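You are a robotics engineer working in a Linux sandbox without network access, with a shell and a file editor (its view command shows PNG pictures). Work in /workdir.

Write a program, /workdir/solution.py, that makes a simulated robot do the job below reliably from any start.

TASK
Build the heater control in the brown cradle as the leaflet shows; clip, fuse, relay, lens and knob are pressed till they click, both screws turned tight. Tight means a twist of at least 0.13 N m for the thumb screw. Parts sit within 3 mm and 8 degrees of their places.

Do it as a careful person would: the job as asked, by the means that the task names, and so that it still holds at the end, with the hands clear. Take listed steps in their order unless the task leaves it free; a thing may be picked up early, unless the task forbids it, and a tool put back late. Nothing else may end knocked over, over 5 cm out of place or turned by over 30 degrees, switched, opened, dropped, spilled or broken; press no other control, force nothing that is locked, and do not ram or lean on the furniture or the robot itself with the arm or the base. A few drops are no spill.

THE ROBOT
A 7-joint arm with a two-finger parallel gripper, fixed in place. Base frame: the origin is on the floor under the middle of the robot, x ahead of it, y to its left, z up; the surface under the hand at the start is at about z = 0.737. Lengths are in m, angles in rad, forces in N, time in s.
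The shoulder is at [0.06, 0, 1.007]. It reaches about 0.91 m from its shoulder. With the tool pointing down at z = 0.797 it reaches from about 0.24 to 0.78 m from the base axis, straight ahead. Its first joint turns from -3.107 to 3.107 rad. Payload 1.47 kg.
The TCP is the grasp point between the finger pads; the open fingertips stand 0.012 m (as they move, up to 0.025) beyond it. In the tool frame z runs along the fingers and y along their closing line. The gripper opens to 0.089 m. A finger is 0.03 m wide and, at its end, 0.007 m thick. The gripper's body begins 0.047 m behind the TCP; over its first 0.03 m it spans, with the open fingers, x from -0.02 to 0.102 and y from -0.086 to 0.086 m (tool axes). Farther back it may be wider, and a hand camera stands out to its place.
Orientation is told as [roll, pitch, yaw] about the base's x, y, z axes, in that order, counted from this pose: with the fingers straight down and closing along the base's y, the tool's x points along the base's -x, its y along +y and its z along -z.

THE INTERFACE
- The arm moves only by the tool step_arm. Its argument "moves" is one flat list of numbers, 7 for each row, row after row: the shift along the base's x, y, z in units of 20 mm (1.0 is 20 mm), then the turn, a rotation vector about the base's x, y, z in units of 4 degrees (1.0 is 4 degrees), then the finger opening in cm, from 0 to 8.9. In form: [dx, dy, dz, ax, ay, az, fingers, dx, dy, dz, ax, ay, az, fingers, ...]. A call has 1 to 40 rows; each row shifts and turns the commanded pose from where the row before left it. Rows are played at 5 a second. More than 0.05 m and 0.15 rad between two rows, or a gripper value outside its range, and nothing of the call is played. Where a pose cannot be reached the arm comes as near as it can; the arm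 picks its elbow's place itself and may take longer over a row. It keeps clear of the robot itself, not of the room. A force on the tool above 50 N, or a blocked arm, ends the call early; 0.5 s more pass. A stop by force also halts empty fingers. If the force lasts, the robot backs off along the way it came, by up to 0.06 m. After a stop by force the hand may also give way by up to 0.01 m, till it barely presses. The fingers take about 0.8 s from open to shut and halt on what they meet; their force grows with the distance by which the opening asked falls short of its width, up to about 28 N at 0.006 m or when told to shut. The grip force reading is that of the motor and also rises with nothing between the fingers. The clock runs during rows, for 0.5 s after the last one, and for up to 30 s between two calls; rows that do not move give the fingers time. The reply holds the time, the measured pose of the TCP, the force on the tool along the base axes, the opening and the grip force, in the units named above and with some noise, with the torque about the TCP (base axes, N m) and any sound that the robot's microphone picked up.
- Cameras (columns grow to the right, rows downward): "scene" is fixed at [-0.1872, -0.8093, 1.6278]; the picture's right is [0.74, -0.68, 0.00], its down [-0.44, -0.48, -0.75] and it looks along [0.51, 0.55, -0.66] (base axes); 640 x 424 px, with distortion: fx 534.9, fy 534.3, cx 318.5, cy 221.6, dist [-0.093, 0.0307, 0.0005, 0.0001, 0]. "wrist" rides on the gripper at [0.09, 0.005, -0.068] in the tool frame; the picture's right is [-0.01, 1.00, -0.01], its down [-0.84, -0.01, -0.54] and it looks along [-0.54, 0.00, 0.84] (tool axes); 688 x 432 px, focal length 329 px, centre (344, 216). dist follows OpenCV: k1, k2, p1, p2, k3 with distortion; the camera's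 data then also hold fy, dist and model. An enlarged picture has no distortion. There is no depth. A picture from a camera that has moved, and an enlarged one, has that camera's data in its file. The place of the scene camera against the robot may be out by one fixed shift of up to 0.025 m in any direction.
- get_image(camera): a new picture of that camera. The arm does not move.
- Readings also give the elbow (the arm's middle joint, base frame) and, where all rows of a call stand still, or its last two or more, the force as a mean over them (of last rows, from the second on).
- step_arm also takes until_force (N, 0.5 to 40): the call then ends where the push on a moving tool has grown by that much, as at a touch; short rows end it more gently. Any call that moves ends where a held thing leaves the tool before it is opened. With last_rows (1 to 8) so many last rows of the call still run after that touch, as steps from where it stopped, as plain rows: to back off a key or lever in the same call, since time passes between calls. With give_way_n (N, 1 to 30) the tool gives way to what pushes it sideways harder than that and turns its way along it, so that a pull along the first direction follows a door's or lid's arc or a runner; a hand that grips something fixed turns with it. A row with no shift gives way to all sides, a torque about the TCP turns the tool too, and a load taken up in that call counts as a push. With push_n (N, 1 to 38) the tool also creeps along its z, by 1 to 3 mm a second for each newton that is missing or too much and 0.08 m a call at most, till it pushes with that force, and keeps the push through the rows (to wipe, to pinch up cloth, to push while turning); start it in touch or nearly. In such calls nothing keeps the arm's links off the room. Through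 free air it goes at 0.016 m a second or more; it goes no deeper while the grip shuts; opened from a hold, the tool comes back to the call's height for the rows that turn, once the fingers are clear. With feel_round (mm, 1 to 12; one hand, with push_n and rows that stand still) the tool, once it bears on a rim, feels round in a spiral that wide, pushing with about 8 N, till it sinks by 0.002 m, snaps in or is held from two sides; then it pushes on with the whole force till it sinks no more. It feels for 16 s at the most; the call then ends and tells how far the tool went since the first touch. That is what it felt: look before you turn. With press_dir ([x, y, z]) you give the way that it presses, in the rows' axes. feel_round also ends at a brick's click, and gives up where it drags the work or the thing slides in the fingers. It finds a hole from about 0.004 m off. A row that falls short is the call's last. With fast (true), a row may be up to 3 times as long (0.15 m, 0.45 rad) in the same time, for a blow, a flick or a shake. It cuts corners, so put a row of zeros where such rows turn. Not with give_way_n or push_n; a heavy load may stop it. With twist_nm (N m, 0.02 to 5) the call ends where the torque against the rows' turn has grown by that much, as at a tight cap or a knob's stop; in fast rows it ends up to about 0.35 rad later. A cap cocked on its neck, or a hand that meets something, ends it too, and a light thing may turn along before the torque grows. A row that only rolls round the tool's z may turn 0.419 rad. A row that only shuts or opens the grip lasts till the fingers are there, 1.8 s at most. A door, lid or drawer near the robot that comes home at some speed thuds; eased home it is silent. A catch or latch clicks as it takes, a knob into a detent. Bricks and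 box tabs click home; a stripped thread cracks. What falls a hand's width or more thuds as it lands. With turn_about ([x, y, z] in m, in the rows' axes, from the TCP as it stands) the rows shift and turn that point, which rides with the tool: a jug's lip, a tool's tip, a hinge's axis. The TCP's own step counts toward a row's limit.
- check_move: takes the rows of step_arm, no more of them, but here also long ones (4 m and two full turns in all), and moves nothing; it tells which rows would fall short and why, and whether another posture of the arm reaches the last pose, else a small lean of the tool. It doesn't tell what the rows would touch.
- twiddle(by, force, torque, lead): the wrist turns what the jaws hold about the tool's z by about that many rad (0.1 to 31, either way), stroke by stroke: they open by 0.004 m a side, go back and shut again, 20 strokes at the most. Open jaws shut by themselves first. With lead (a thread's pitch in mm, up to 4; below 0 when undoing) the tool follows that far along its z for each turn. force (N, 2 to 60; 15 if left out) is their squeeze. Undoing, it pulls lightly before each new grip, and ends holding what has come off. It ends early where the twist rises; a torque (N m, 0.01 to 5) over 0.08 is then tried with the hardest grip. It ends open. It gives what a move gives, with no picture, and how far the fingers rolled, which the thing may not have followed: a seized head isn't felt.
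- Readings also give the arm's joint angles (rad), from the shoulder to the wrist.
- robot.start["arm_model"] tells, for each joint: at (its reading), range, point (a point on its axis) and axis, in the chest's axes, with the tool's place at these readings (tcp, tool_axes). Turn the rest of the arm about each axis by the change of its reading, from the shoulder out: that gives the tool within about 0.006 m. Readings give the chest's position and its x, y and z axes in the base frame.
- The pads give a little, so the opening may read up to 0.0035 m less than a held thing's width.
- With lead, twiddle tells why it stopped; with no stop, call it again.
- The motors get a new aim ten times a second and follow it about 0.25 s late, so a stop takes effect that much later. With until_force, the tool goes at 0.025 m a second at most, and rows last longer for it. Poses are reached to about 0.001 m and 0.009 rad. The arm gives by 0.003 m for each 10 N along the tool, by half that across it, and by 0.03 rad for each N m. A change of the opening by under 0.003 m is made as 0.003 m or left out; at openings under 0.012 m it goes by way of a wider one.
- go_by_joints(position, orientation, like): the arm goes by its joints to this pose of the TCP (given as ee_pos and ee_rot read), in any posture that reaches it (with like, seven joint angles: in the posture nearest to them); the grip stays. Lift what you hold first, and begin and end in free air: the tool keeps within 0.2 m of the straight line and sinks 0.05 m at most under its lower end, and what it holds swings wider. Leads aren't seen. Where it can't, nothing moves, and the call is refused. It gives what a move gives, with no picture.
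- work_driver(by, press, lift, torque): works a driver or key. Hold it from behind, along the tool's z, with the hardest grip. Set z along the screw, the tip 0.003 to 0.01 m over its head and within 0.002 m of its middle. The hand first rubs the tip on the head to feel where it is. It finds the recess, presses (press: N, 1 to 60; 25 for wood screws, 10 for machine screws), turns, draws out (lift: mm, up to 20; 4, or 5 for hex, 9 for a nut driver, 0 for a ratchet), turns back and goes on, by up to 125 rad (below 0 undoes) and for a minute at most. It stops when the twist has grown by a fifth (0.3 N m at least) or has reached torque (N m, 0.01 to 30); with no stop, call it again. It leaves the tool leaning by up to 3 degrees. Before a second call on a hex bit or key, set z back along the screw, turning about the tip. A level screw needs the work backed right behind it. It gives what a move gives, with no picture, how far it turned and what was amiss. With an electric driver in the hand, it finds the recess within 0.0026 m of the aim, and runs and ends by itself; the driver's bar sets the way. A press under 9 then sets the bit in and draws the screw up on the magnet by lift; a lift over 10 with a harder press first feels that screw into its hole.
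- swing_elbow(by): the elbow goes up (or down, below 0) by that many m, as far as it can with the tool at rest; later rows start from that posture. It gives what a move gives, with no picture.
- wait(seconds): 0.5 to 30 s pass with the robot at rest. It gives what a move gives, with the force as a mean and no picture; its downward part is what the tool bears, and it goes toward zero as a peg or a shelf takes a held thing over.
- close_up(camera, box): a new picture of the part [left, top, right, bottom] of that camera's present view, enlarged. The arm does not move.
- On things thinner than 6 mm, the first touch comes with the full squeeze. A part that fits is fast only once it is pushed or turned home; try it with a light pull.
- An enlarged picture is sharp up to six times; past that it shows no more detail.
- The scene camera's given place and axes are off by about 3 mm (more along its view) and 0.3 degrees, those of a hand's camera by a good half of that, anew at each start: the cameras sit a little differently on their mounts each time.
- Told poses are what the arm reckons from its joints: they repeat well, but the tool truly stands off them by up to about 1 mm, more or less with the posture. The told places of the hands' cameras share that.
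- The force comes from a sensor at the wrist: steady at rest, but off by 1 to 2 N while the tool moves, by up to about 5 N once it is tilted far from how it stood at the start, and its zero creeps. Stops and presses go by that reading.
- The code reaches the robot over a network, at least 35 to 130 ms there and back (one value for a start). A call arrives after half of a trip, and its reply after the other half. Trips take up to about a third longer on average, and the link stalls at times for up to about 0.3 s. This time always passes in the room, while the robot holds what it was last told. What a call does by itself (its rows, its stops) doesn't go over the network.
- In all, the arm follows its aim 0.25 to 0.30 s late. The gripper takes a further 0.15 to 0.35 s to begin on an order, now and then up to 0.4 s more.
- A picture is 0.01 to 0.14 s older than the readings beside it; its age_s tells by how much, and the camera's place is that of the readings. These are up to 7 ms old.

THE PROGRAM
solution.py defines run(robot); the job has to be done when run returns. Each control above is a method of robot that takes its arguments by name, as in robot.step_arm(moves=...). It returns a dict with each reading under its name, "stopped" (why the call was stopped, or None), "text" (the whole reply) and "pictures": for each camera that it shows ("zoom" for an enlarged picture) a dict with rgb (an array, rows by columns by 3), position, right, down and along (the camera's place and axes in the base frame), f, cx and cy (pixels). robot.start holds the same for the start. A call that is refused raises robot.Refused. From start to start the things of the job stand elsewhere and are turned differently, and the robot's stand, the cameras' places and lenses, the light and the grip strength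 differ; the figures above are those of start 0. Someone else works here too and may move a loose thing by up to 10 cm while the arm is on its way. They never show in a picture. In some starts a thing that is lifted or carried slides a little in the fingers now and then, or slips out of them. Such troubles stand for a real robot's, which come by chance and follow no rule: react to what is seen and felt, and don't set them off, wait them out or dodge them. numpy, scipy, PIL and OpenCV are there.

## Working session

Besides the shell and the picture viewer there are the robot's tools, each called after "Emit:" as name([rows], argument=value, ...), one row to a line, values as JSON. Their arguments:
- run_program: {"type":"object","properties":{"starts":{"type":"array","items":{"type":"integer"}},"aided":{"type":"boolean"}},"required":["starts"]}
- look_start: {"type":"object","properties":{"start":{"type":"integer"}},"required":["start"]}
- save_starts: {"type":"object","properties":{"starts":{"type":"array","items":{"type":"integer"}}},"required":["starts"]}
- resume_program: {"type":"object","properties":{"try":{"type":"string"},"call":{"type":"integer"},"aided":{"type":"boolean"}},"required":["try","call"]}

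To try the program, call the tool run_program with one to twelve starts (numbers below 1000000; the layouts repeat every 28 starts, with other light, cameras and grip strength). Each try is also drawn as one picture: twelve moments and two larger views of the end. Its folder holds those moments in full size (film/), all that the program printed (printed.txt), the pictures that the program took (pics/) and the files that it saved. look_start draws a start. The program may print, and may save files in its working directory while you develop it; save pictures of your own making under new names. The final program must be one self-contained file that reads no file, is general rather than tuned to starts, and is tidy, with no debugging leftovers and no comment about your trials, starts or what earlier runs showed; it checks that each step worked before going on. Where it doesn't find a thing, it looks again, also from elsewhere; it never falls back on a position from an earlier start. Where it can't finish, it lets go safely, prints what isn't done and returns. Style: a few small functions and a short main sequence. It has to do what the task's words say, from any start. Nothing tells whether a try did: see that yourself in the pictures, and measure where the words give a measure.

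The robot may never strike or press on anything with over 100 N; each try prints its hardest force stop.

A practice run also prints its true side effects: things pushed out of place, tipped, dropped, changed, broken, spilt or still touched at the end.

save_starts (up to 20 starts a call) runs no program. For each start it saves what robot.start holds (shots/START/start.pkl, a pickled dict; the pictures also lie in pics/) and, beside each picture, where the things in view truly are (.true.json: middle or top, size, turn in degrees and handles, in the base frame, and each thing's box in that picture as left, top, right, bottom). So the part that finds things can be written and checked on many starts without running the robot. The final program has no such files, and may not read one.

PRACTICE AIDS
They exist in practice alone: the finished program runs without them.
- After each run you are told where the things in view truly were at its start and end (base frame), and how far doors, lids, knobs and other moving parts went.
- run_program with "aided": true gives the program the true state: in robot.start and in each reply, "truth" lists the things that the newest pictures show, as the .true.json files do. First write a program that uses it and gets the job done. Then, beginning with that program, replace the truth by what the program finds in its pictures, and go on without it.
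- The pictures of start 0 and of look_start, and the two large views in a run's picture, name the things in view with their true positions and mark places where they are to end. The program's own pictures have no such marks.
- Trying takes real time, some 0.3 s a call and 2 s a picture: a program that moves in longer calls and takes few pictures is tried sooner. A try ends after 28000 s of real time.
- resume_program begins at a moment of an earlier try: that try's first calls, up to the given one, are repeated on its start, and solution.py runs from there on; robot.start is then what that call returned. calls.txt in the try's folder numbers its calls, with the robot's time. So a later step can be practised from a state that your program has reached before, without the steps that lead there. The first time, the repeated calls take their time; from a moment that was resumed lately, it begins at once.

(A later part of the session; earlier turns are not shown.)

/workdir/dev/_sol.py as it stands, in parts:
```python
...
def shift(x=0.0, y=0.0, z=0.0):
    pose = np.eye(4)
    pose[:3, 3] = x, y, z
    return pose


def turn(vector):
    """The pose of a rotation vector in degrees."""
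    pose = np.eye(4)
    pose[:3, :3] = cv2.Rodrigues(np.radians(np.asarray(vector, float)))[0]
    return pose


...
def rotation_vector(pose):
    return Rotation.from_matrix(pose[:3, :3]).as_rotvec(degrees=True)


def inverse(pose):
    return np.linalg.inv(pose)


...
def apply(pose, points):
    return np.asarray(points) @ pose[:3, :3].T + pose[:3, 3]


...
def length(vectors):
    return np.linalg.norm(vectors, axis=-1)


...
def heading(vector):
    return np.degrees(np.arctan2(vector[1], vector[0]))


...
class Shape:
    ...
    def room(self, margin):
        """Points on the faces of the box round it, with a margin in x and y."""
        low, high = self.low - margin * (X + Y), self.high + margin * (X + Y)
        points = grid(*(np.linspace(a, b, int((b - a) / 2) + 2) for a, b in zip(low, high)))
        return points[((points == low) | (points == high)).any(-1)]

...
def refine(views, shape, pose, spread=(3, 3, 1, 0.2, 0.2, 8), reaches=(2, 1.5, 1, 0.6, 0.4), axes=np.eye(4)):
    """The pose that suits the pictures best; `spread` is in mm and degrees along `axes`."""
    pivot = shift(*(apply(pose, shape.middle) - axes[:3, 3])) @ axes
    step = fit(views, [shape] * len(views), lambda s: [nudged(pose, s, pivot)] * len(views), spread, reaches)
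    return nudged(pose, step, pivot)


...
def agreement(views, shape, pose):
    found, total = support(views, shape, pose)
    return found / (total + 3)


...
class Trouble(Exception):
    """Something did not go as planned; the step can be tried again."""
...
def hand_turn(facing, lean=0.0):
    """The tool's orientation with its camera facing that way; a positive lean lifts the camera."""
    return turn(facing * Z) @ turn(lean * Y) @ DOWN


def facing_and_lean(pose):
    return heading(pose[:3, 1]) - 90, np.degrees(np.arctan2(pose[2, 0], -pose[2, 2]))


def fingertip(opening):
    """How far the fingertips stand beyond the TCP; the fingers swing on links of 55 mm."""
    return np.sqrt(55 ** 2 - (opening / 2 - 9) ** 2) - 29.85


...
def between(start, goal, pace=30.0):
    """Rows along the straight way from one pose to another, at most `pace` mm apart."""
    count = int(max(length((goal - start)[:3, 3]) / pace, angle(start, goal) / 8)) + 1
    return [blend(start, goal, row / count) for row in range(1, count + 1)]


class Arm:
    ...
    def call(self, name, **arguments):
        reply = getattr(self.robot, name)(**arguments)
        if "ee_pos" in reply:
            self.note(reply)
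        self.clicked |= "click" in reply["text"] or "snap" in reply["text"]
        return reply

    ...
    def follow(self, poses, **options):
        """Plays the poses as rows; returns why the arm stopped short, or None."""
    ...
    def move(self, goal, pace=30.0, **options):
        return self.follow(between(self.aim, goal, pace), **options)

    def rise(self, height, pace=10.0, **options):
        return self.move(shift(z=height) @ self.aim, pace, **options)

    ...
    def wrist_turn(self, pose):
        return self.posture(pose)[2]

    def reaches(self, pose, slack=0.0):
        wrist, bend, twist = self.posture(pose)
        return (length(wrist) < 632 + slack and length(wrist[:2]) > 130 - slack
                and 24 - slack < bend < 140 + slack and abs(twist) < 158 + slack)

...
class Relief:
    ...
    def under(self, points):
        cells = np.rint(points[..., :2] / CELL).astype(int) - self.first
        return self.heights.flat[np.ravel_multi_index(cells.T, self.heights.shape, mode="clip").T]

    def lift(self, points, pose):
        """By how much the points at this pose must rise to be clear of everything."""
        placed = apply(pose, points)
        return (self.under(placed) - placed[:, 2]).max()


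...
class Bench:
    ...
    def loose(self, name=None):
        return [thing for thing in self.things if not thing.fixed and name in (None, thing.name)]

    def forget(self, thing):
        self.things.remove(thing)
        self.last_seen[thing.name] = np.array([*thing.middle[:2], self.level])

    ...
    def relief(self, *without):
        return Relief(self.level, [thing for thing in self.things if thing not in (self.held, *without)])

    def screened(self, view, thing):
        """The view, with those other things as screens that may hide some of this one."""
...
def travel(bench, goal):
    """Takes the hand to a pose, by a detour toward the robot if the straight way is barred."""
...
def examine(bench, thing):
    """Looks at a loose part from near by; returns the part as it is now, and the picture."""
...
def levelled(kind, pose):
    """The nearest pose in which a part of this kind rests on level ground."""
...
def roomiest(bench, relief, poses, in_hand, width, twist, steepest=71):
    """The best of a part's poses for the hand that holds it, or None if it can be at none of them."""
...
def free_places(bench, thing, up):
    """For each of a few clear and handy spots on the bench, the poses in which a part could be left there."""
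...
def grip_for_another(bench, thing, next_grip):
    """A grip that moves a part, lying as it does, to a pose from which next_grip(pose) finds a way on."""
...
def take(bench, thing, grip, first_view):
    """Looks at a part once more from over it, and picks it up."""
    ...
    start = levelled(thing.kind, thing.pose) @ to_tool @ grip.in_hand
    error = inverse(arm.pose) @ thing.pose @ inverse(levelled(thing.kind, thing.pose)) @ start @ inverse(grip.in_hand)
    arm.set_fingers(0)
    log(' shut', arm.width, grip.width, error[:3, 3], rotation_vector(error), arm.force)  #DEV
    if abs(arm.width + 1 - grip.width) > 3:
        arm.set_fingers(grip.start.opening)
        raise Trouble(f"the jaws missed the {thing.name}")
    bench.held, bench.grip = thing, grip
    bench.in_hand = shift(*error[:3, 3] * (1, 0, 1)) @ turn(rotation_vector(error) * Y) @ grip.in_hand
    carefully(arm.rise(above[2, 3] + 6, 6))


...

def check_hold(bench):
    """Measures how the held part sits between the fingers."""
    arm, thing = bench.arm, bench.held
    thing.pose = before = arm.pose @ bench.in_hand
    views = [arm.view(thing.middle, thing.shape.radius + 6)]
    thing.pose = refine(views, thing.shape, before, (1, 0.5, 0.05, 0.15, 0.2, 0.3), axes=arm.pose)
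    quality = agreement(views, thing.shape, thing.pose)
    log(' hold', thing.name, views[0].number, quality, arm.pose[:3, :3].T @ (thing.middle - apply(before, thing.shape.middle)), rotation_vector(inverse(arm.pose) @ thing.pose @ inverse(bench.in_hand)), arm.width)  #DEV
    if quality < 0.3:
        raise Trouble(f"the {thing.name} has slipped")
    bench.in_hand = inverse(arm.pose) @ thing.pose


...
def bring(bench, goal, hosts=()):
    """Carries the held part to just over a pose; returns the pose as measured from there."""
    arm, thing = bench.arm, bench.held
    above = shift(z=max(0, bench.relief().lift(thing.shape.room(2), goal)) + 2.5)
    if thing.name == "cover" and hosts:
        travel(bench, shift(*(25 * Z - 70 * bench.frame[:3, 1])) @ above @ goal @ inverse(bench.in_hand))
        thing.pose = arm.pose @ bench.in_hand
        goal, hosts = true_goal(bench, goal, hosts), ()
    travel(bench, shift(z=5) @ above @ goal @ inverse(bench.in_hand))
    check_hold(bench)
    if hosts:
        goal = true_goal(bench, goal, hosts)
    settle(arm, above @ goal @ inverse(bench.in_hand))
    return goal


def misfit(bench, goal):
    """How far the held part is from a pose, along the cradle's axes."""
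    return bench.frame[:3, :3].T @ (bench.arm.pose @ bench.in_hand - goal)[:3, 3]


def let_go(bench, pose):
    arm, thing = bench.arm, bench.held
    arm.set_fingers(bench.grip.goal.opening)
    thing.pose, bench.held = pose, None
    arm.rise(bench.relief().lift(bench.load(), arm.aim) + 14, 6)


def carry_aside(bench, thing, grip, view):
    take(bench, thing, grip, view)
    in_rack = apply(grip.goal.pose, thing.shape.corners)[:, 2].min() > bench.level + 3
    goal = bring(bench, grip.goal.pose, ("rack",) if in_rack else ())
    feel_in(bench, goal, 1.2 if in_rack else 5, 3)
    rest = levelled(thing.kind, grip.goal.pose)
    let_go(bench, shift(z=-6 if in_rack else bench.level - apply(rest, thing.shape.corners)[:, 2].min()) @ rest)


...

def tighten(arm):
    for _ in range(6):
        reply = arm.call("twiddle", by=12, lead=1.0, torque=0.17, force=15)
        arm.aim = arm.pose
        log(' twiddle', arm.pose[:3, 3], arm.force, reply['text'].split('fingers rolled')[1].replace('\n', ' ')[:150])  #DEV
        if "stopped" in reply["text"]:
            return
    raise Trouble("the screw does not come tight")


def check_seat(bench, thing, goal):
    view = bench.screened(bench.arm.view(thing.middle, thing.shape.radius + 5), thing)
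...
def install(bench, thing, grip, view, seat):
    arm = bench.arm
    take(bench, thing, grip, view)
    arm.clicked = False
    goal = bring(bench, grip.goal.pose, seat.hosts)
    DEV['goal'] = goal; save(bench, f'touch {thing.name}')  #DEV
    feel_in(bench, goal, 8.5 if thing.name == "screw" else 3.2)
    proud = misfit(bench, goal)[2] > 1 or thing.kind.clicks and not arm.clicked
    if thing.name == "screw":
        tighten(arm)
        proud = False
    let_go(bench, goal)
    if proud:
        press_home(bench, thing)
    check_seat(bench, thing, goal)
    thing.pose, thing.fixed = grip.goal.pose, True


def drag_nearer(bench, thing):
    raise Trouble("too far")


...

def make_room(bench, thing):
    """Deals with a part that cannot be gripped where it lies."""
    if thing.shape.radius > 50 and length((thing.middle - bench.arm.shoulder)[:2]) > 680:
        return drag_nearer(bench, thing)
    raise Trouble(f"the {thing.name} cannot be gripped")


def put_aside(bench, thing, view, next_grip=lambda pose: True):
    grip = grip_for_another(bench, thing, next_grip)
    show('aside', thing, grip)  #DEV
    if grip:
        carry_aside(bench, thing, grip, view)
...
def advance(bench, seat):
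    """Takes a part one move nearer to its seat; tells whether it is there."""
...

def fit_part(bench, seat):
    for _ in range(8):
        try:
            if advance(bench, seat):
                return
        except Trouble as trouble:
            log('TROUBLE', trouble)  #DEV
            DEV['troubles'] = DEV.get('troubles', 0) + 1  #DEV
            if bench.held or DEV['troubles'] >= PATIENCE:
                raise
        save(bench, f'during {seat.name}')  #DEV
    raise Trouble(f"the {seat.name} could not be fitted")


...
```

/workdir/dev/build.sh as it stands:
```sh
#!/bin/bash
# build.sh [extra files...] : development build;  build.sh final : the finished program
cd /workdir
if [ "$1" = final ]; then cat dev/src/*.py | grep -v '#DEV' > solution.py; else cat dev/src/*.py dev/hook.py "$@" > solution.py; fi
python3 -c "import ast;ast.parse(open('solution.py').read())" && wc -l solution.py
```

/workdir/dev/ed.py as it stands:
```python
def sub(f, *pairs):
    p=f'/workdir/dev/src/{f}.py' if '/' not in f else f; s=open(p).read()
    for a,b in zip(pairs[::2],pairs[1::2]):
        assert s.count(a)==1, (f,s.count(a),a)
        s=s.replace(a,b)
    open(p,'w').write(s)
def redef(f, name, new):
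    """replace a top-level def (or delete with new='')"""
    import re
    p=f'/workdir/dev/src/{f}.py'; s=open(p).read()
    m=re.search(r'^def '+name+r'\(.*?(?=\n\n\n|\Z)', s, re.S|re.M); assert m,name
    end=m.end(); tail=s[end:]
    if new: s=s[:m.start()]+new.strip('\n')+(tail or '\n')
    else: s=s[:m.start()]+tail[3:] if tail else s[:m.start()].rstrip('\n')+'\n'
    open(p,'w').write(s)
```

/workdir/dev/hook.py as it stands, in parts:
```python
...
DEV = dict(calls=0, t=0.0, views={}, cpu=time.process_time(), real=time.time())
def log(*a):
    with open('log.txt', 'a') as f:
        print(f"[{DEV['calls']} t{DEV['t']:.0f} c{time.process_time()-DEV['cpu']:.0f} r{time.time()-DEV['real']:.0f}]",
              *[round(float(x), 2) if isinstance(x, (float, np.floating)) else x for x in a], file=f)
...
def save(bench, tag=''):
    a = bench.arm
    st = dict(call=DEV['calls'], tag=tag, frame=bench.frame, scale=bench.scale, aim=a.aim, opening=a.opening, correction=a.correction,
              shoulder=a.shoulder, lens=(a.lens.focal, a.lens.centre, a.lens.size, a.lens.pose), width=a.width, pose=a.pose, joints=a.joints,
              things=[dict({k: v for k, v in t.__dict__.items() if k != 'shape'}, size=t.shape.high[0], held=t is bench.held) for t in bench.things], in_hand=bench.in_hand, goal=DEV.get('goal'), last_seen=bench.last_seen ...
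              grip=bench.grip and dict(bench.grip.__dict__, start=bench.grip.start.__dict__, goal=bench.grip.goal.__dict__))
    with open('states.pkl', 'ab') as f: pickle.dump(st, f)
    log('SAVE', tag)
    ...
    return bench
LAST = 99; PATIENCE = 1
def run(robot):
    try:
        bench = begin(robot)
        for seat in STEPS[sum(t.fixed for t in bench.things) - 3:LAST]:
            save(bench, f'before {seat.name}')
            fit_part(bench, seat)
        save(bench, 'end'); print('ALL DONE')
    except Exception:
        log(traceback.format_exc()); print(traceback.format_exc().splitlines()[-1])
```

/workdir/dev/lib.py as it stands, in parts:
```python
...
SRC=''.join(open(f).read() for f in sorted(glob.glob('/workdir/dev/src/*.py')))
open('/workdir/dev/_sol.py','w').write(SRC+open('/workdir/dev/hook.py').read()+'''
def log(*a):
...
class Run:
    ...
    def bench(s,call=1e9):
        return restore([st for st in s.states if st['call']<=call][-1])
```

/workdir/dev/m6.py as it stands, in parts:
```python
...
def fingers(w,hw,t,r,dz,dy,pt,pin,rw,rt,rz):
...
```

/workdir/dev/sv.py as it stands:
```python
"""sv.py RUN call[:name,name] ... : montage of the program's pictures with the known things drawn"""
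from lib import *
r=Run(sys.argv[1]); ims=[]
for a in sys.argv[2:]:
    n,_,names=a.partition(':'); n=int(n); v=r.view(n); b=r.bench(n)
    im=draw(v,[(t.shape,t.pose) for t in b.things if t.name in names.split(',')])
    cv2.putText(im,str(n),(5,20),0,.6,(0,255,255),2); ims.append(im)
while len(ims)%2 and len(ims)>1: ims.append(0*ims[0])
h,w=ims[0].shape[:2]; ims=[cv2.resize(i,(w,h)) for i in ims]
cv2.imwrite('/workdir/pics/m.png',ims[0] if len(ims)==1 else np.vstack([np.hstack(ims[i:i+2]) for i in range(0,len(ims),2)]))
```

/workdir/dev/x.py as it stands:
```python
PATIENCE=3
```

```bash
cd /workdir/dev; cat > e1.py <<'E'
from ed import *
sub('i_handle', '''    bench.in_hand = shift(*error[:3, 3] * (1, 0, 1)) @ turn(rotation_vector(error) * Y) @ grip.in_hand
''', '''    bench.in_hand = shift(*error[:3, 3] * (1, 0, 1)) @ turn(rotation_vector(error) * Y) @ grip.in_hand
    bench.in_hand = seen_hold(bench, (1, 0.5, 0.02, 0.15, 0.2, 0.3))
''',
'''    travel(bench, shift(z=5) @ above @ goal @ inverse(bench.in_hand))
    check_hold(bench)
''','''    travel(bench, shift(z=6) @ above @ goal @ inverse(bench.in_hand))
    check_hold(bench)
''')
redef('i_handle','check_hold','''
def seen_hold(bench, spread):
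    """The held part's pose in the hand; it may be off by `spread`: ahead, sideways, up, and about these."""
    arm, thing = bench.arm, bench.held
    thing.pose = arm.pose @ bench.in_hand
    views = [bench.screened(arm.view(thing.middle, thing.shape.radius + 6), thing)]
    seen = refine(views, thing.shape, thing.pose, spread, (2.5, 2, 1.5, 1, 0.6, 0.4, 0.3),
                  turn(facing_and_lean(arm.pose)[0] * Z))
    log(' hold', thing.name, views[0].number, agreement(views, thing.shape, seen), (hand_turn(facing_and_lean(arm.pose)[0]))[:3, :3].T @ (apply(seen, thing.shape.middle) - thing.middle), rotation_vector(inverse(arm.pose) @ seen @ inverse(bench.in_hand)), arm.width)  #DEV
    if agreement(views, thing.shape, seen) < 0.3 or arm.width < bench.grip.width - 4:
        raise Trouble(f"the {thing.name} has slipped")
    return inverse(arm.pose) @ seen


def check_hold(bench):
    """Takes note if the held part has slid in the fingers."""
    seen = seen_hold(bench, (0.03, 0.3, 3, 0.15, 4, 0.3))
    if length(apply(seen - bench.in_hand, bench.held.shape.corners)).max() > 0.6:
        bench.in_hand = seen
''')
redef('i_handle','carry_aside','''
def insert(bench, goal, hosts, proud, force):
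    """Brings the held part to a pose, measuring anew if it does not go in; returns the pose as measured."""
    for attempts in (range(6), [0, *range(6, 13)], range(13)):
        seen = bring(bench, goal, hosts)
        if feel_in(bench, seen, attempts, proud, force):
            return seen
    raise Trouble(f"the {bench.held.name} does not go in")


def carry_aside(bench, thing, grip, view):
    take(bench, thing, grip, view)
    if apply(grip.goal.pose, thing.shape.corners)[:, 2].min() > bench.level + 3:
        insert(bench, grip.goal.pose, ("rack",), 1.2, 3)
        let_go(bench, shift(z=-6) @ grip.goal.pose)
    else:
        put_down(bench, grip.goal.pose)


def put_down(bench, pose):
    """Leaves the held part on the bench."""
    thing = bench.held
    travel(bench, shift(z=12) @ pose @ inverse(bench.in_hand))
    bench.arm.rise(-14, 1.5, until_force=3)
    log(' put', misfit(bench, pose), bench.arm.force)  #DEV
    rest = levelled(thing.kind, pose)
    let_go(bench, shift(z=bench.level - apply(rest, thing.shape.corners)[:, 2].min()) @ rest)


def free_hand(bench):
    """After a trouble: puts down the part that is held, or notes where it has left the jaws."""
    arm, thing = bench.arm, bench.held
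    if thing is None:
        return
    thing.pose = arm.pose @ bench.in_hand
    if arm.width < 2:
        bench.held = None
        return bench.forget(thing)
    stations = (roomiest(bench, bench.relief(), poses, bench.grip.in_hand, arm.width, arm.wrist_turn(arm.aim))
                for poses in free_places(bench, thing, bench.grip.start.pose[2, :3]))
    bench.grip.goal = next(filter(None, stations), bench.grip.start)
    put_down(bench, bench.grip.goal.pose)
''')
redef('i_handle','feel_in','''
def feel_in(bench, goal, attempts, proud, force):
    """Lowers the held part to less than `proud` over its place; where it meets a rim it tries beside that spot."""
    arm = bench.arm
    for attempt in attempts:
        aside = apply(turn(137.5 * attempt * Z), 0.7 * np.sqrt(max(0, attempt - 1)) * X)
        tool = shift(*aside) @ goal @ inverse(bench.in_hand)
        if attempt:
            over = shift(z=misfit(bench, goal)[2] + 2) @ tool
            arm.follow([shift(z=3) @ arm.aim, shift(z=2) @ over, over])
        arm.move(shift(z=-1.5) @ tool, 1.5, until_force=force)
        log(' down', attempt, misfit(bench, goal), arm.force)  #DEV
        if arm.width < bench.grip.width - 4:
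            raise Trouble(f"the {bench.held.name} has slipped")
        if misfit(bench, goal)[2] < proud:
            return True
    return False
''')
redef('i_handle','tighten','''
def tighten(arm):
    for _ in range(8):
        reply = arm.call("twiddle", by=12, lead=1.0, torque=0.17, force=15)
        arm.aim = arm.pose
        log(' twiddle', arm.pose[:3, 3], arm.force, arm.width, arm.view(apply(arm.pose, 25 * Z), 25).number, reply['text'].split('fingers rolled')[1].replace('\\n', ' ')[:250])  #DEV
        if "stopped" in reply["text"]:
            return
    raise Trouble("the screw does not come tight")
''')
sub('i_handle','''    goal = bring(bench, grip.goal.pose, seat.hosts)
    DEV['goal'] = goal; save(bench, f'touch {thing.name}')  #DEV
    feel_in(bench, goal, 8.5 if thing.name == "screw" else 3.2)
''','''    goal = insert(bench, grip.goal.pose, seat.hosts, 6 if thing.name == "screw" else 3.2, 10)
    DEV['goal'] = goal; save(bench, f'in {thing.name}')  #DEV
''')
redef('i_handle','drag_nearer','''
def drag(bench, thing):
    """Draws a part over the bench with the fingertips, toward the robot if that way is clear."""
    arm, others = bench.arm, bench.relief(thing)
    inward, outline = heading(arm.shoulder - thing.middle), apply(thing.pose, thing.shape.room(3))
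    opening = 20.0 * (thing.shape.radius > 50)
    hand = bench.hand(opening, opening, 0)
    for aside, reach, lean, facing in itertools.product((0, 25, -25, 50, -50, 90, -90, 135, -135, 180), (130, 70),
                                                        (0, 15, 25, 35, 45), (0, 45, -45, 90, -90)):
        way = apply(turn((inward + aside) * Z), reach * X)
        if others.under(outline + np.linspace(0.1 * way, way, 20)[:, None]).max() > bench.level + 1:
            continue
        tool = shift(*thing.middle) @ hand_turn(inward + facing, lean) @ shift(15 * np.sign(lean), 0, -fingertip(opening))
        tool = shift(z=bench.relief().lift(hand, tool)) @ tool
        if all(arm.reaches(pose) and others.lift(hand, pose) < -3 for pose in between(tool, shift(*way) @ tool, 5)):
            arm.opening = opening
            travel(bench, shift(z=12) @ tool)
            arm.rise(-20, 2, until_force=2)
            arm.rise(-2.5)
            log(' drag', thing.name, aside, reach, lean, facing, (arm.pose - tool)[:3, 3], arm.force)  #DEV
            arm.move(shift(*way) @ arm.aim, 4, until_force=12)
            log(' dragged', (arm.pose - tool)[:3, 3], arm.force)  #DEV
            thing.pose = shift(*(arm.pose - tool)[:2, 3]) @ thing.pose
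            arm.rise(30)
            return
    raise Trouble(f"the {thing.name} cannot be gripped")
''')
redef('j_main','make_room','''
def make_room(bench, thing):
    """Deals with a part that cannot be gripped where it lies: moves its neighbour, or else drags the part."""
    outline = KDTree(apply(thing.pose, thing.shape.room(0)))
    for other in bench.loose():
        if other is not thing and outline.query(apply(other.pose, other.shape.room(0)))[0].min() < 22:
            other, view = examine(bench, other)
            if grip := grip_for_another(bench, other, lambda pose: True):
                return carry_aside(bench, other, grip, view)
    drag(bench, thing)
''')
redef('j_main','fit_part','''
def fit_part(bench, seat):
    for _ in range(14):
        try:
            free_hand(bench)
            if advance(bench, seat):
                return
        except Trouble as trouble:
            print(f"{seat.name}: {trouble}")
            patience(trouble)  #DEV
        save(bench, f'during {seat.name}')  #DEV
    raise Trouble(f"the {seat.name} could not be fitted")
''')
sub('/workdir/dev/hook.py','LAST = 99; PATIENCE = 1\n','''LAST = 99; PATIENCE = 1
def patience(trouble):
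    log('TROUBLE', trouble); DEV['troubles'] = DEV.get('troubles', 0) + 1
    if DEV['troubles'] >= PATIENCE or 'to be seen' in str(trouble): raise trouble
''')
E
python3 e1.py; echo "PATIENCE=4" > x.py; ./build.sh dev/x.py
```

```text
1853 solution.py
```

Emit:
run_program(starts=[2,10])

```text
start 2: the program ran to its end; ended at 1322 s after 724 calls; force stops 0; side effects: the hand isn't clear of hc knob; picture: runs/028_start2/film.png
truly, at the start (base frame, m): grey chassis middle [0.368, 0.628, 0.755], turned -106.0 degrees; ceramic terminal block middle [0.204, 0.682, 0.743], turned -72.0 degrees; brass terminal middle [0.669, 0.248, 0.747], turned -142.0 degrees; brass terminal middle [0.453, 0.076, 0.747], turned 77.0 degrees; brass terminal middle [0.332, 0.25, 0.747], turned -109.0 degrees; bimetal cut-out middle [0.235, 0.568, 0.745], turned -31.0 degrees; yellow capacitor middle [0.132, 0.626, 0.746], turned 75.0 degrees; cord grommet middle [0.349, 0.313, 0.745], turned -80.0 degrees; cord grommet middle [0.267, 0.458, 0.745], turned 179.0 degrees; neon lamp middle [0.424, 0.161, 0.749], turned 96.0 degrees; white cam spindle middle [0.245, 0.36, 0.763], turned -27.0 degrees; green reset plunger middle [0.598, 0.125, 0.766], turned -52.0 degrees; cream cover middle [0.838, 0.189, 0.75], turned -77.0 degrees; copper saddle clip middle [0.472, 0.487, 0.742], turned -86.0 degrees; red fuse carrier middle [0.455, 0.534, 0.741], turned -32.0 degrees; blue relay middle [0.315, 0.434, 0.745], turned 59.0 degrees
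truly, at the end (base frame, m): grey chassis middle [0.49, 0.353, 0.761], turned -52.0 degrees; cord grommet middle [0.548, 0.28, 0.756], turned -52.0 degrees; green reset plunger middle [0.432, 0.401, 0.768], turned 21.0 degrees; cream cover middle [0.491, 0.354, 0.769], turned -52.0 degrees; thumb screw middle [0.521, 0.284, 0.785], turned -101.0 degrees; thumb screw middle [0.46, 0.422, 0.785], turned 108.0 degrees; amber lens middle [0.547, 0.306, 0.788], turned -66.0 degrees; dial knob middle [0.519, 0.316, 0.796], turned -48.0 degrees; heater control leaflet middle [0.732, 0.544, 0.862], turned -45.0 degrees
grommet: the jaws missed the grommet
grommet: the jaws missed the grommet
ALL DONE

start 10: the program ran to its end; ended at 756 s after 493 calls; force stops 0; side effects: none; picture: runs/028_start10/film.png
truly, at the start (base frame, m): grey chassis middle [0.486, 0.19, 0.754], turned 37.0 degrees; ceramic terminal block middle [0.31, 0.306, 0.742], turned 72.0 degrees; brass terminal middle [0.571, 0.021, 0.746], turned -33.0 degrees; brass terminal middle [0.6, -0.018, 0.746], turned -150.0 degrees; brass terminal middle [0.521, -0.057, 0.746], turned 9.0 degrees; bimetal cut-out middle [0.569, 0.407, 0.745], turned 112.0 degrees; yellow capacitor middle [0.47, 0.386, 0.745], turned -31.0 degrees; cord grommet middle [0.365, 0.035, 0.745], turned 13.0 degrees; cord grommet middle [0.296, -0.053, 0.745], turned -95.0 degrees; neon lamp middle [0.32, -0.437, 0.748], turned -94.0 degrees; white cam spindle middle [0.413, 0.414, 0.762], turned -107.0 degrees; green reset plunger middle [0.418, -0.26, 0.765], turned -87.0 degrees; cream cover middle [0.57, -0.302, 0.749], turned -11.0 degrees; copper saddle clip middle [0.406, -0.115, 0.742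], turned 168.0 degrees; red fuse carrier middle [0.349, 0.21, 0.741], turned 26.0 degrees; blue relay middle [0.72, 0.231, 0.745], turned -142.0 degrees
truly, at the end (base frame, m): grey chassis middle [0.459, -0.009, 0.76], turned -87.0 degrees; ceramic terminal block middle [0.456, 0.044, 0.752], turned 93.0 degrees; brass terminal middle [0.457, 0.044, 0.762], turned 93.0 degrees; brass terminal middle [0.442, 0.043, 0.762], turned -87.0 degrees; brass terminal middle [0.471, 0.045, 0.762], turned -87.0 degrees; bimetal cut-out middle [0.458, -0.003, 0.755], turned -87.0 degrees; yellow capacitor middle [0.476, -0.025, 0.755], turned -86.0 degrees; cord grommet middle [0.454, 0.082, 0.755], turned 93.0 degrees; cord grommet middle [0.465, -0.101, 0.755], turned -87.0 degrees; neon lamp middle [0.32, -0.437, 0.748], turned -94.0 degrees; white cam spindle middle [0.413, 0.414, 0.762], turned -107.0 degrees; green reset plunger middle [0.439, 0.062, 0.767], turned -5.0 degrees; cream cover middle [0.57, -0.302, 0.749], turned -11.0 degrees; copper saddle clip middle [0.459, -0.003, 0.758], turned 93.0 degrees; red fuse carrier middle [0.457, 0.019, 0.756], turned 94.0 degrees; blue relay middle [0.451, -0.027, 0.758], turned 93.0 degrees
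clip: the clip has moved
clip: the clip is not where it was
fuse: the fuse has moved
spindle: the spindle is not where it was
<run_path>.Trouble: the spindle is not where it was
```

```bash
cd /workdir/dev; ./lg 028_start2 0 "SAVE|identify|settle|host|marks|take| grip |aside| put " | awk '{ if ($2=="hold" && NF>0) {print $1,$2,$3,$5,$6,$7,$8,$10} else print}' | cut -c1-230
```

```text
24 cal [-1.81 1.3 -5.1 .06 -.11 .24 1.62 -1.67 -.01 -3.37 .22 .11 -.12] [.78 .79 .76 .85 .87 .84 .82 .73 .82]
79 FOUND 20 of 20 ['fuse', 'relay', 'screw', 'clip', 'screw']
86 shut 59.1 59.42 [-.15 -.61 -.36] [-.47 .52 -.05] [. .7 .2]
87 hold chassis .87 [-.87 .27 .02] -.26
90 hold chassis .87 [.1 -. -.06] .03
93 down 0 [-.52 .49 .58] [-1.1 .2 4.4]
96 seat chassis 96 .88 [-.51 -.03 .5] [.1 .18 .08]
103 shut 42.9 43.03 [-.56 -.04 -.29] [.35 .19 -.13] [-.2 .6 .1]
104 hold block .87 [-.68 .17 .] -.16
107 hold block .91 [-. .17 -.37] -.6
111 down 0 [-.04 .6 .18] [-.7 -.1 3.3]
114 seat block 114 .92 [-.48 .82 .09] [.25 -.55 .32]
121 shut 8.1 8.2 [.44 .36 -.71] [.01 .18 -.2] [-.3 .4 -.1]
122 hold terminal .83 [-1.13 .14 -.] .05
125 hold terminal .82 [. -.03 .54] .48
130 down 0 [.23 .61 .46] [-1.1 -.8 3.7]
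133 seat terminal 133 .88 [-.42 -.31 .08] [-.15 .8 -.07]
140 shut 8.1 8.2 [.19 .27 -.32] [-.06 .22 .28] [. .4 -.2]
141 hold terminal .88 [-1.38 .06 -.] .01
144 hold terminal .72 [. -.34 -.05] -.11
150 down 0 [-.06 .47 -.02] [-.1 .3 2.]
153 seat terminal 153 .86 [1.14 .96 -.11] [-.14 .33 -.04]
160 shut 8.1 8.2 [-.44 .06 -.22] [.06 -.1 -.01] [.1 .5 .]
161 hold terminal .8 [-1.24 .18 -.] .04
164 hold terminal .82 [. -.09 .28] .44
168 down 0 [.12 -.13 5.7] [-.2 .2 -.3]
170 down 1 [.38 -.45 5.3] [-.3 . -.2]
172 down 2 [.07 -.43 4.93] [.1 .5 -.3]
174 down 3 [-.4 1.61 6.61] [.2 .5 .1]
176 down 4 [-1.16 -.94 -.48] [-.6 -.3 3.1]
179 seat terminal 179 .83 [.35 .26 .27] [.13 .41 -.1]
190 shut 9.3 9.22 [.87 -.45 .29] [.06 -.05 -.17] [. .4 .]
191 hold cut-out .83 [-1.38 .56 -.] -.04
194 hold cut-out .79 [. -.09 .01] -.85
198 down 0 [-.23 -.16 4.18] [-.2 -.2 .5]
200 down 1 [-.34 .18 4.18] [-.1 .1 .4]
202 down 2 [.99 -.34 3.98] [-.2 .2 .2]
204 down 3 [-.36 1.9 4.48] [.8 . .4]
206 down 4 [.21 -.93 -.52] [.4 .4 2.1]
209 seat cut-out 209 .88 [.48 .26 .39] [.3 .01 -.26]
218 shut 13.5 13.63 [-.8 .53 .17] [-.31 -.07 -.15] [-.5 -1.4 3.2]
219 hold clip .92 [-.13 .09 -.] .03
231 shut 13.5 13.63 [-.32 .74 .51] [-.2 .49 .12] [.3 .1 .]
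232 hold clip .83 [-1.59 .31 -.] .03
235 hold clip .87 [. -.14 .51] -.34
238 down 0 [.26 -.5 1.02] [-3.3 -2.3 5.]
245 touch [-.31 .61 2.31]
251 HEARD : snap
251 press True [-.91 .61 .71] [-4.3 -3.2 17.] [-1.9 -.39 -10.09]
253 seat clip 253 .86 [-.03 -.3 -.14] [-.03 -2.12 -1.01]
261 shut 8.1 8.2 [-.3 .38 -.48] [.13 .16 .1] [.1 .4 -.1]
262 hold capacitor .89 [-.97 -.39 -.] -.01
265 hold capacitor .85 [. -.04 .39] .59
269 down 0 [-.41 .36 .08] [-.4 .1 2.9]
272 seat capacitor 272 .9 [.09 .58 -.02] [.29 .87 .43]
283 shut 24.3 24.59 [-.3 .02 -.02] [.04 .26 .13] [.2 .3 -.3]
284 hold relay .92 [-1.09 .47 -.] -.05
296 shut 24.3 24.59 [.02 .07 -.02] [-.01 -.12 -.09] [.6 .7 .1]
297 hold relay .84 [-2.14 .07 -.] -.03
309 shut 24.3 24.59 [.25 .02 -.26] [-.34 .11 -.04] [.1 .5 -.2]
310 hold relay .9 [-1.34 .04 -.] .06
313 hold relay .89 [. .35 .64] 1.27
318 down 0 [-.3 -.01 2.87] [.2 .2 -.6]
325 touch [.31 .33 1.98]
336 HEARD : snap
336 press True [.31 -.07 .78] [-5.5 -4. 31.2] [-3.34 -2.86 -20.07]
338 seat relay 338 .9 [-.38 -.14 .63] [.39 .61 .33]
349 shut 32.7 32.78 [.24 -.48 -.22] [-.05 -.07 .16] [.4 .7 1.6]
350 hold fuse .89 [-1.09 .28 .] .12
363 shut 32.7 32.78 [.59 -.23 -.3] [.21 -.07 .01] [.7 .5 -.1]
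364 hold fuse .89 [-2.37 .07 -.] .07
367 hold fuse .88 [-. .01 .65] .63
372 down 0 [.19 .2 .4] [1. -.5 2.]
380 touch [.39 -.07 2.26]
384 HEARD : snap
384 press True [.89 -.17 .96] [-2.9 -2.1 11.5] [.52 .32 -4.26]
386 seat fuse 386 .91 [-.3 -.38 .4] [.76 -1.74 .01]
393 shut 11.1 21.51 [.08 -.3 .17] [-.07 .1 -.22] [.4 .5 .7]
394 TROUBLE the jaws missed the grommet
401 shut 11.1 21.51 [.56 .43 -.01] [.28 -.25 .31] [.5 1. .8]
402 TROUBLE the jaws missed the grommet
409 shut 21.3 21.51 [-.33 -.17 -.42] [.05 .3 -.11] [.5 .6 -.1]
410 hold grommet .83 [-.8 -.17 -.] .
413 hold grommet .83 [. -.05 .27] 1.78
416 down 0 [.03 .49 2.89] [-1.5 -1.2 6.7]
424 touch [-.22 .56 3.91]
435 press False [-.72 .36 .61] [-2.7 -2.4 27.9] [-4.56 -3.61 -20.06]
437 seat grommet 437 .83 [-.13 .3 .21] [.71 -.98 -1.05]
445 shut 21.6 21.51 [.39 -.33 -1.17] [.14 -.15 -.04] [.9 .5 .2]
446 hold grommet .77 [-.5 .32 .] .
449 hold grommet .78 [-. .23 .52] 3.18
453 down 0 [.3 .69 3.1] [-1.3 -1.4 7.8]
459 touch [.26 .32 3.64]
465 press False [.36 -.18 .64] [-3.7 -2.7 14.1] [-1.08 -.82 -8.74]
467 seat grommet 467 .88 [.06 .59 .29] [-.39 .25 .04]
474 shut 8.4 8.5 [1.12 .36 -.01] [.34 -.85 .13] [.4 .5 -.2]
475 hold plunger .68 [-1.48 -.47 -.] .02
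478 hold plunger .6 [-. -.08 .39] 1.14
481 down 0 [-.31 .45 11.73] [.5 .6 .3]
483 down 1 [.91 -.24 -.55] [.1 -3.1 3.6]
486 seat plunger 486 .86 [-.25 .15 .16] [-.1 .51 .01]
493 shut 6.0 6.15 [-.12 -.09 -.91] [-.05 .25 .21] [.6 .6 .]
494 hold spindle .56 [-.55 -.41 -.] .03
497 hold spindle .64 [. .17 .59] .93
500 down 0 [.31 .15 -.47] [. -.3 1.1]
503 seat spindle 503 .86 [. .25 .69] [.02 .45 -.12]
510 shut 7.2 7.48 [-.36 .07 .03] [-.2 .22 -.04] [.6 .7 -.3]
511 hold lamp .68 [-.83 .81 -.] .
514 hold lamp .69 [. -.22 -.09] 2.03
517 down 0 [.55 -.75 4.54] [.5 .4 -.3]
519 down 1 [.54 -.54 4.79] [.6 .6 -.5]
521 down 2 [.85 -.63 4.49] [-.1 .2 -.4]
523 down 3 [-.57 1.62 5.93] [.8 .6 .]
525 down 4 [.57 -.54 -.22] [2.3 -1.3 2.7]
528 seat lamp 528 .78 [-.16 -.02 .15] [.23 .27 -.02]
533 drag cover 0 70 45 45 [.84 .05 .38] [1.2 1.8 2.5]
534 dragged [-66.86 -15.55 .18] [2. 2. 3.3]
540 drag cover 50 70 15 0 [.94 -.25 .34] [.3 1. 2.5]
541 dragged [-29.06 -62.25 .44] [.1 1.8 2.7]
549 shut 59.1 59.42 [-.42 -.4 .62] [.14 .04 .1] [.1 .7 -.4]
550 hold cover .91 [-.34 .06 -.01] .65
555 hold cover .94 [.02 .37 -.62] -.56
558 down 0 [.02 .03 .99] [-1.6 -1.7 5.]
561 seat cover 561 .94 [-.21 -.52 .78] [-.4 .39 .07]
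568 shut 18.3 18.44 [.33 -.3 -.25] [.11 .29 -.01] [1. 1. -.2]
569 hold screw .55 [-1.97 .07 -.] .03
572 hold screw .69 [. .04 -.24] 1.09
578 down 0 [-.35 -.51 -1.27] [1.2 -1.7 -1.5]
588 shut 18.0 18.44 [.53 -.59 -.32] [-.82 .2 -.17] [.3 .7 -.4]
589 hold screw .76 [-.31 -.02 -.] -.01
592 hold screw .79 [-. -.09 .08] -.32
596 down 0 [1.33 -.53 4.32] [. -.3 .2]
598 twiddle [457.9 422.7 815.8] [.2 .8 -.5] 27.6 598 : 12.008 strokes: 5
600 twiddle [458. 422.9 814.6] [.2 .9 -.8] 27.6 600 : 12.008 strokes: 5
602 twiddle [458.4 422.4 814.1] [.3 1. -1.] 27.6 602 : 6.842 strokes: 5 stopped: the twist at the wrist rose to the torque asked for
605 seat screw 605 .7 [1.55 -1.57 .13] [-.01 -.25 .22]
612 shut 18.0 18.44 [.52 .56 .52] [.4 .18 .22] [.1 1.1 -.7]
613 hold screw .79 [-.46 .04 -.] .01
625 shut 18.3 18.44 [.23 .48 .09] [.12 -.33 .02] [. .8 -1.]
626 hold screw .6 [-2.27 -.01 -.] .03
629 hold screw .71 [-. -.03 .43] 2.11
632 down 0 [-.12 -.19 -1.37] [2.6 2.1 -.5]
641 shut 18.0 18.44 [.23 .24 -.36] [.13 .21 .12] [.1 1. -.7]
642 hold screw .67 [-.29 .24 .] -.01
645 hold screw .56 [-. -.01 -.31] .36
651 down 0 [.4 -.69 4.47] [-.1 1. -.4]
653 twiddle [521.3 283.9 816.6] [.4 .6 -.9] 27.6 653 : 12.008 strokes: 5
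655 twiddle [520.4 283.9 814.9] [.2 .4 -1.1] 27.6 655 : 12.008 strokes: 6
657 twiddle [519.3 283.9 813.2] [.2 .7 -1.3] 27.6 657 : 6.999 strokes: 5 stopped: the twist at the wrist rose to the torque asked for
660 seat screw 660 .77 [.41 -1.57 1.05] [.76 .37 -.32]
667 shut 12.9 13.32 [.21 .04 .01] [-.02 .01 -.27] [.3 .5 -1.]
668 hold lens .74 [-1.23 -.07 -.] .01
671 hold lens .76 [. .2 .18] .07
674 down 0 [-.19 .02 .65] [-1.2 .4 2.6]
681 touch [.31 .04 2.7]
687 HEARD : snap
687 press True [.71 .34 1.] [-3.5 -2.2 14.3] [-.6 -.12 -8.26]
689 seat lens 689 .75 [-.09 .59 -.53] [-.11 -.28 -.05]
696 shut 26.4 28.69 [-.67 .17 .53] [-.12 -.06 -.03] [.3 .6 -1.]
697 hold knob .69 [-.52 .16 -.] -.04
700 hold knob .71 [. .25 -.22] -.94
704 down 0 [-.28 .74 3.01] [-1.1 .3 5.3]
710 touch [.79 .39 4.2]
722 HEARD : snap
722 press True [.99 .49 2.3] [-6.2 -3.6 31.2] [-3.02 -2.21 -20.22]
724 seat knob 724 .84 [.08 -.03 2.17] [-.23 -.42 -2.9]
```

View /workdir/runs/028_start2/film.png

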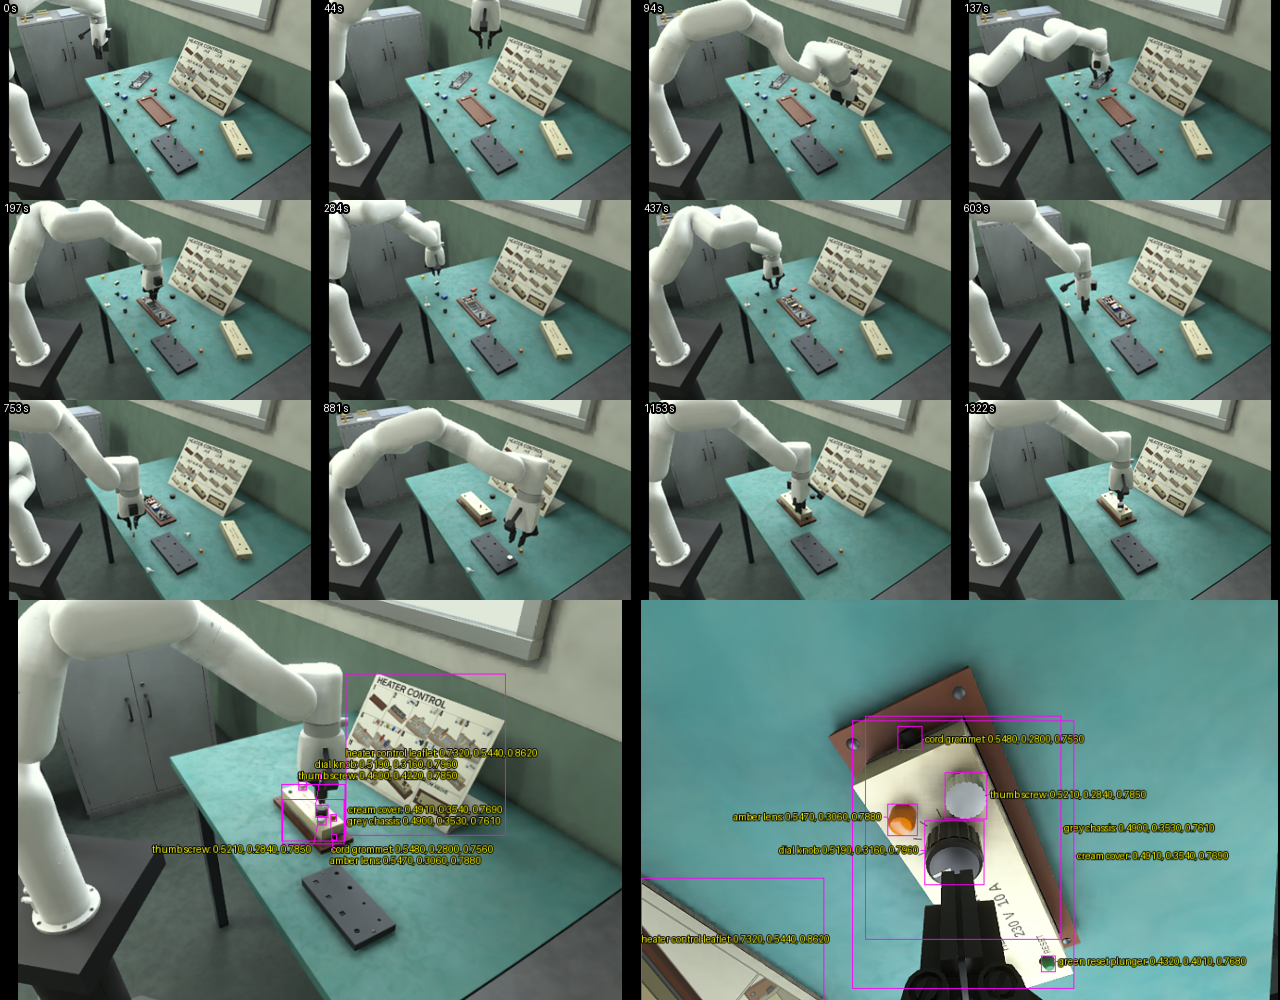

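```bash
cd /workdir/dev; ./lg 028_start2 | grep -E " (grip|take) (grommet|knob)"; ./lg 028_start10 0 "SAVE|settle|host|marks" | grep -B3 -A2 TROUBLE | cut -c1-170; python3 sv.py 028_start2 488 691 697 724 390 410; cp ../pics/m.png ../pics/m1.png
```

```text
388 grip grommet merit .28 w 21.5 mid [6. -. 29.4] | f/l [10. .] lift .0 gap 8 tw -144 | f/l [-142. .] lift 8.6 gap 8 tw 11
390 take grommet 390 [.91 .66] foot -.0 [. . 1.]
396 grip grommet merit .30 w 21.5 mid [6. -. 29.4] | f/l [5. .] lift .0 gap 8 tw -139 | f/l [-142. -.] lift 8.6 gap 8 tw 11
398 take grommet 398 [.26 .48] foot .0 [-. -. 1.]
404 grip grommet merit .31 w 21.5 mid [6. . 29.4] | f/l [-4. .] lift .0 gap 8 tw -130 | f/l [-142. -.] lift 8.6 gap 8 tw 11
406 take grommet 406 [.91 .63] foot .0 [-. -. 1.]
439 grip grommet merit .71 w 21.5 mid [-6. -. 23.2] | f/l [89. .] lift .0 gap 8 tw 157 | f/l [-142. .] lift 2.4 gap 8 tw -8
442 take grommet 442 [.93 .65] foot .0 [-. -. 1.]
691 grip knob merit .77 w 28.7 mid [12. -. 16.8] | f/l [-158. .] lift .7 gap 8 tw 22 | f/l [-252. -.] lift .0 gap 8 tw 108
693 take knob 693 [.5 .72] foot .01 [. -. 1.]
195 grip clip NONE
195 aside clip merit .39 w 14.8 mid [8.7 -. 21.2] | f/l [-192. -5.] lift 4.4 gap 8 tw -5 | f/l [-180. -5.] lift .0 gap 8 tw -7
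197 take clip 197 [.93 .04] foot -.0 [-. 1. .]
197 TROUBLE the clip has moved
199 TROUBLE the clip is not where it was
202 identify 202 249
211 identify 211 307 clip [. 1. .] 6 [.88 .92 .8 1.] clip [. 1. -.] 6 [.64 .73 .8 .86]
--
361 identify 361 832 fuse [1. . .] 5 [.91 .96 .97 .96] fuse [1. -. -.] 5 [.91 .96 .97 .96]
361 grip fuse merit -.37 w 32.2 mid [2.2 . 29.] | f/l [90. -30.] lift 13.2 gap 8 tw 39 | f/l [-240. 47.] lift .3 gap 5 tw 153
363 take fuse 363 [.96 .27] foot -.0 [-1. -. -.]
363 TROUBLE the fuse has moved
365 identify 365 807 fuse [1. -. .] 5 [.9 .94 .97 .96] fuse [1. . -.] 5 [.89 .94 .97 .94]
365 grip fuse merit -.33 w 32.2 mid [2.2 -. 29.] | f/l [90. -30.] lift 13.3 gap 8 tw 39 | f/l [-240. 47.] lift .3 gap 5 tw 153
--
488 down 2 [.67 -.43 -.87] [-4.5 .2 3.7]
491 seat plunger 491 .81 [-.34 .13 .03] [-.2 .16 .03]
493 identify 493 644
493 TROUBLE the spindle is not where it was
493 Traceback (most recent call last):
```

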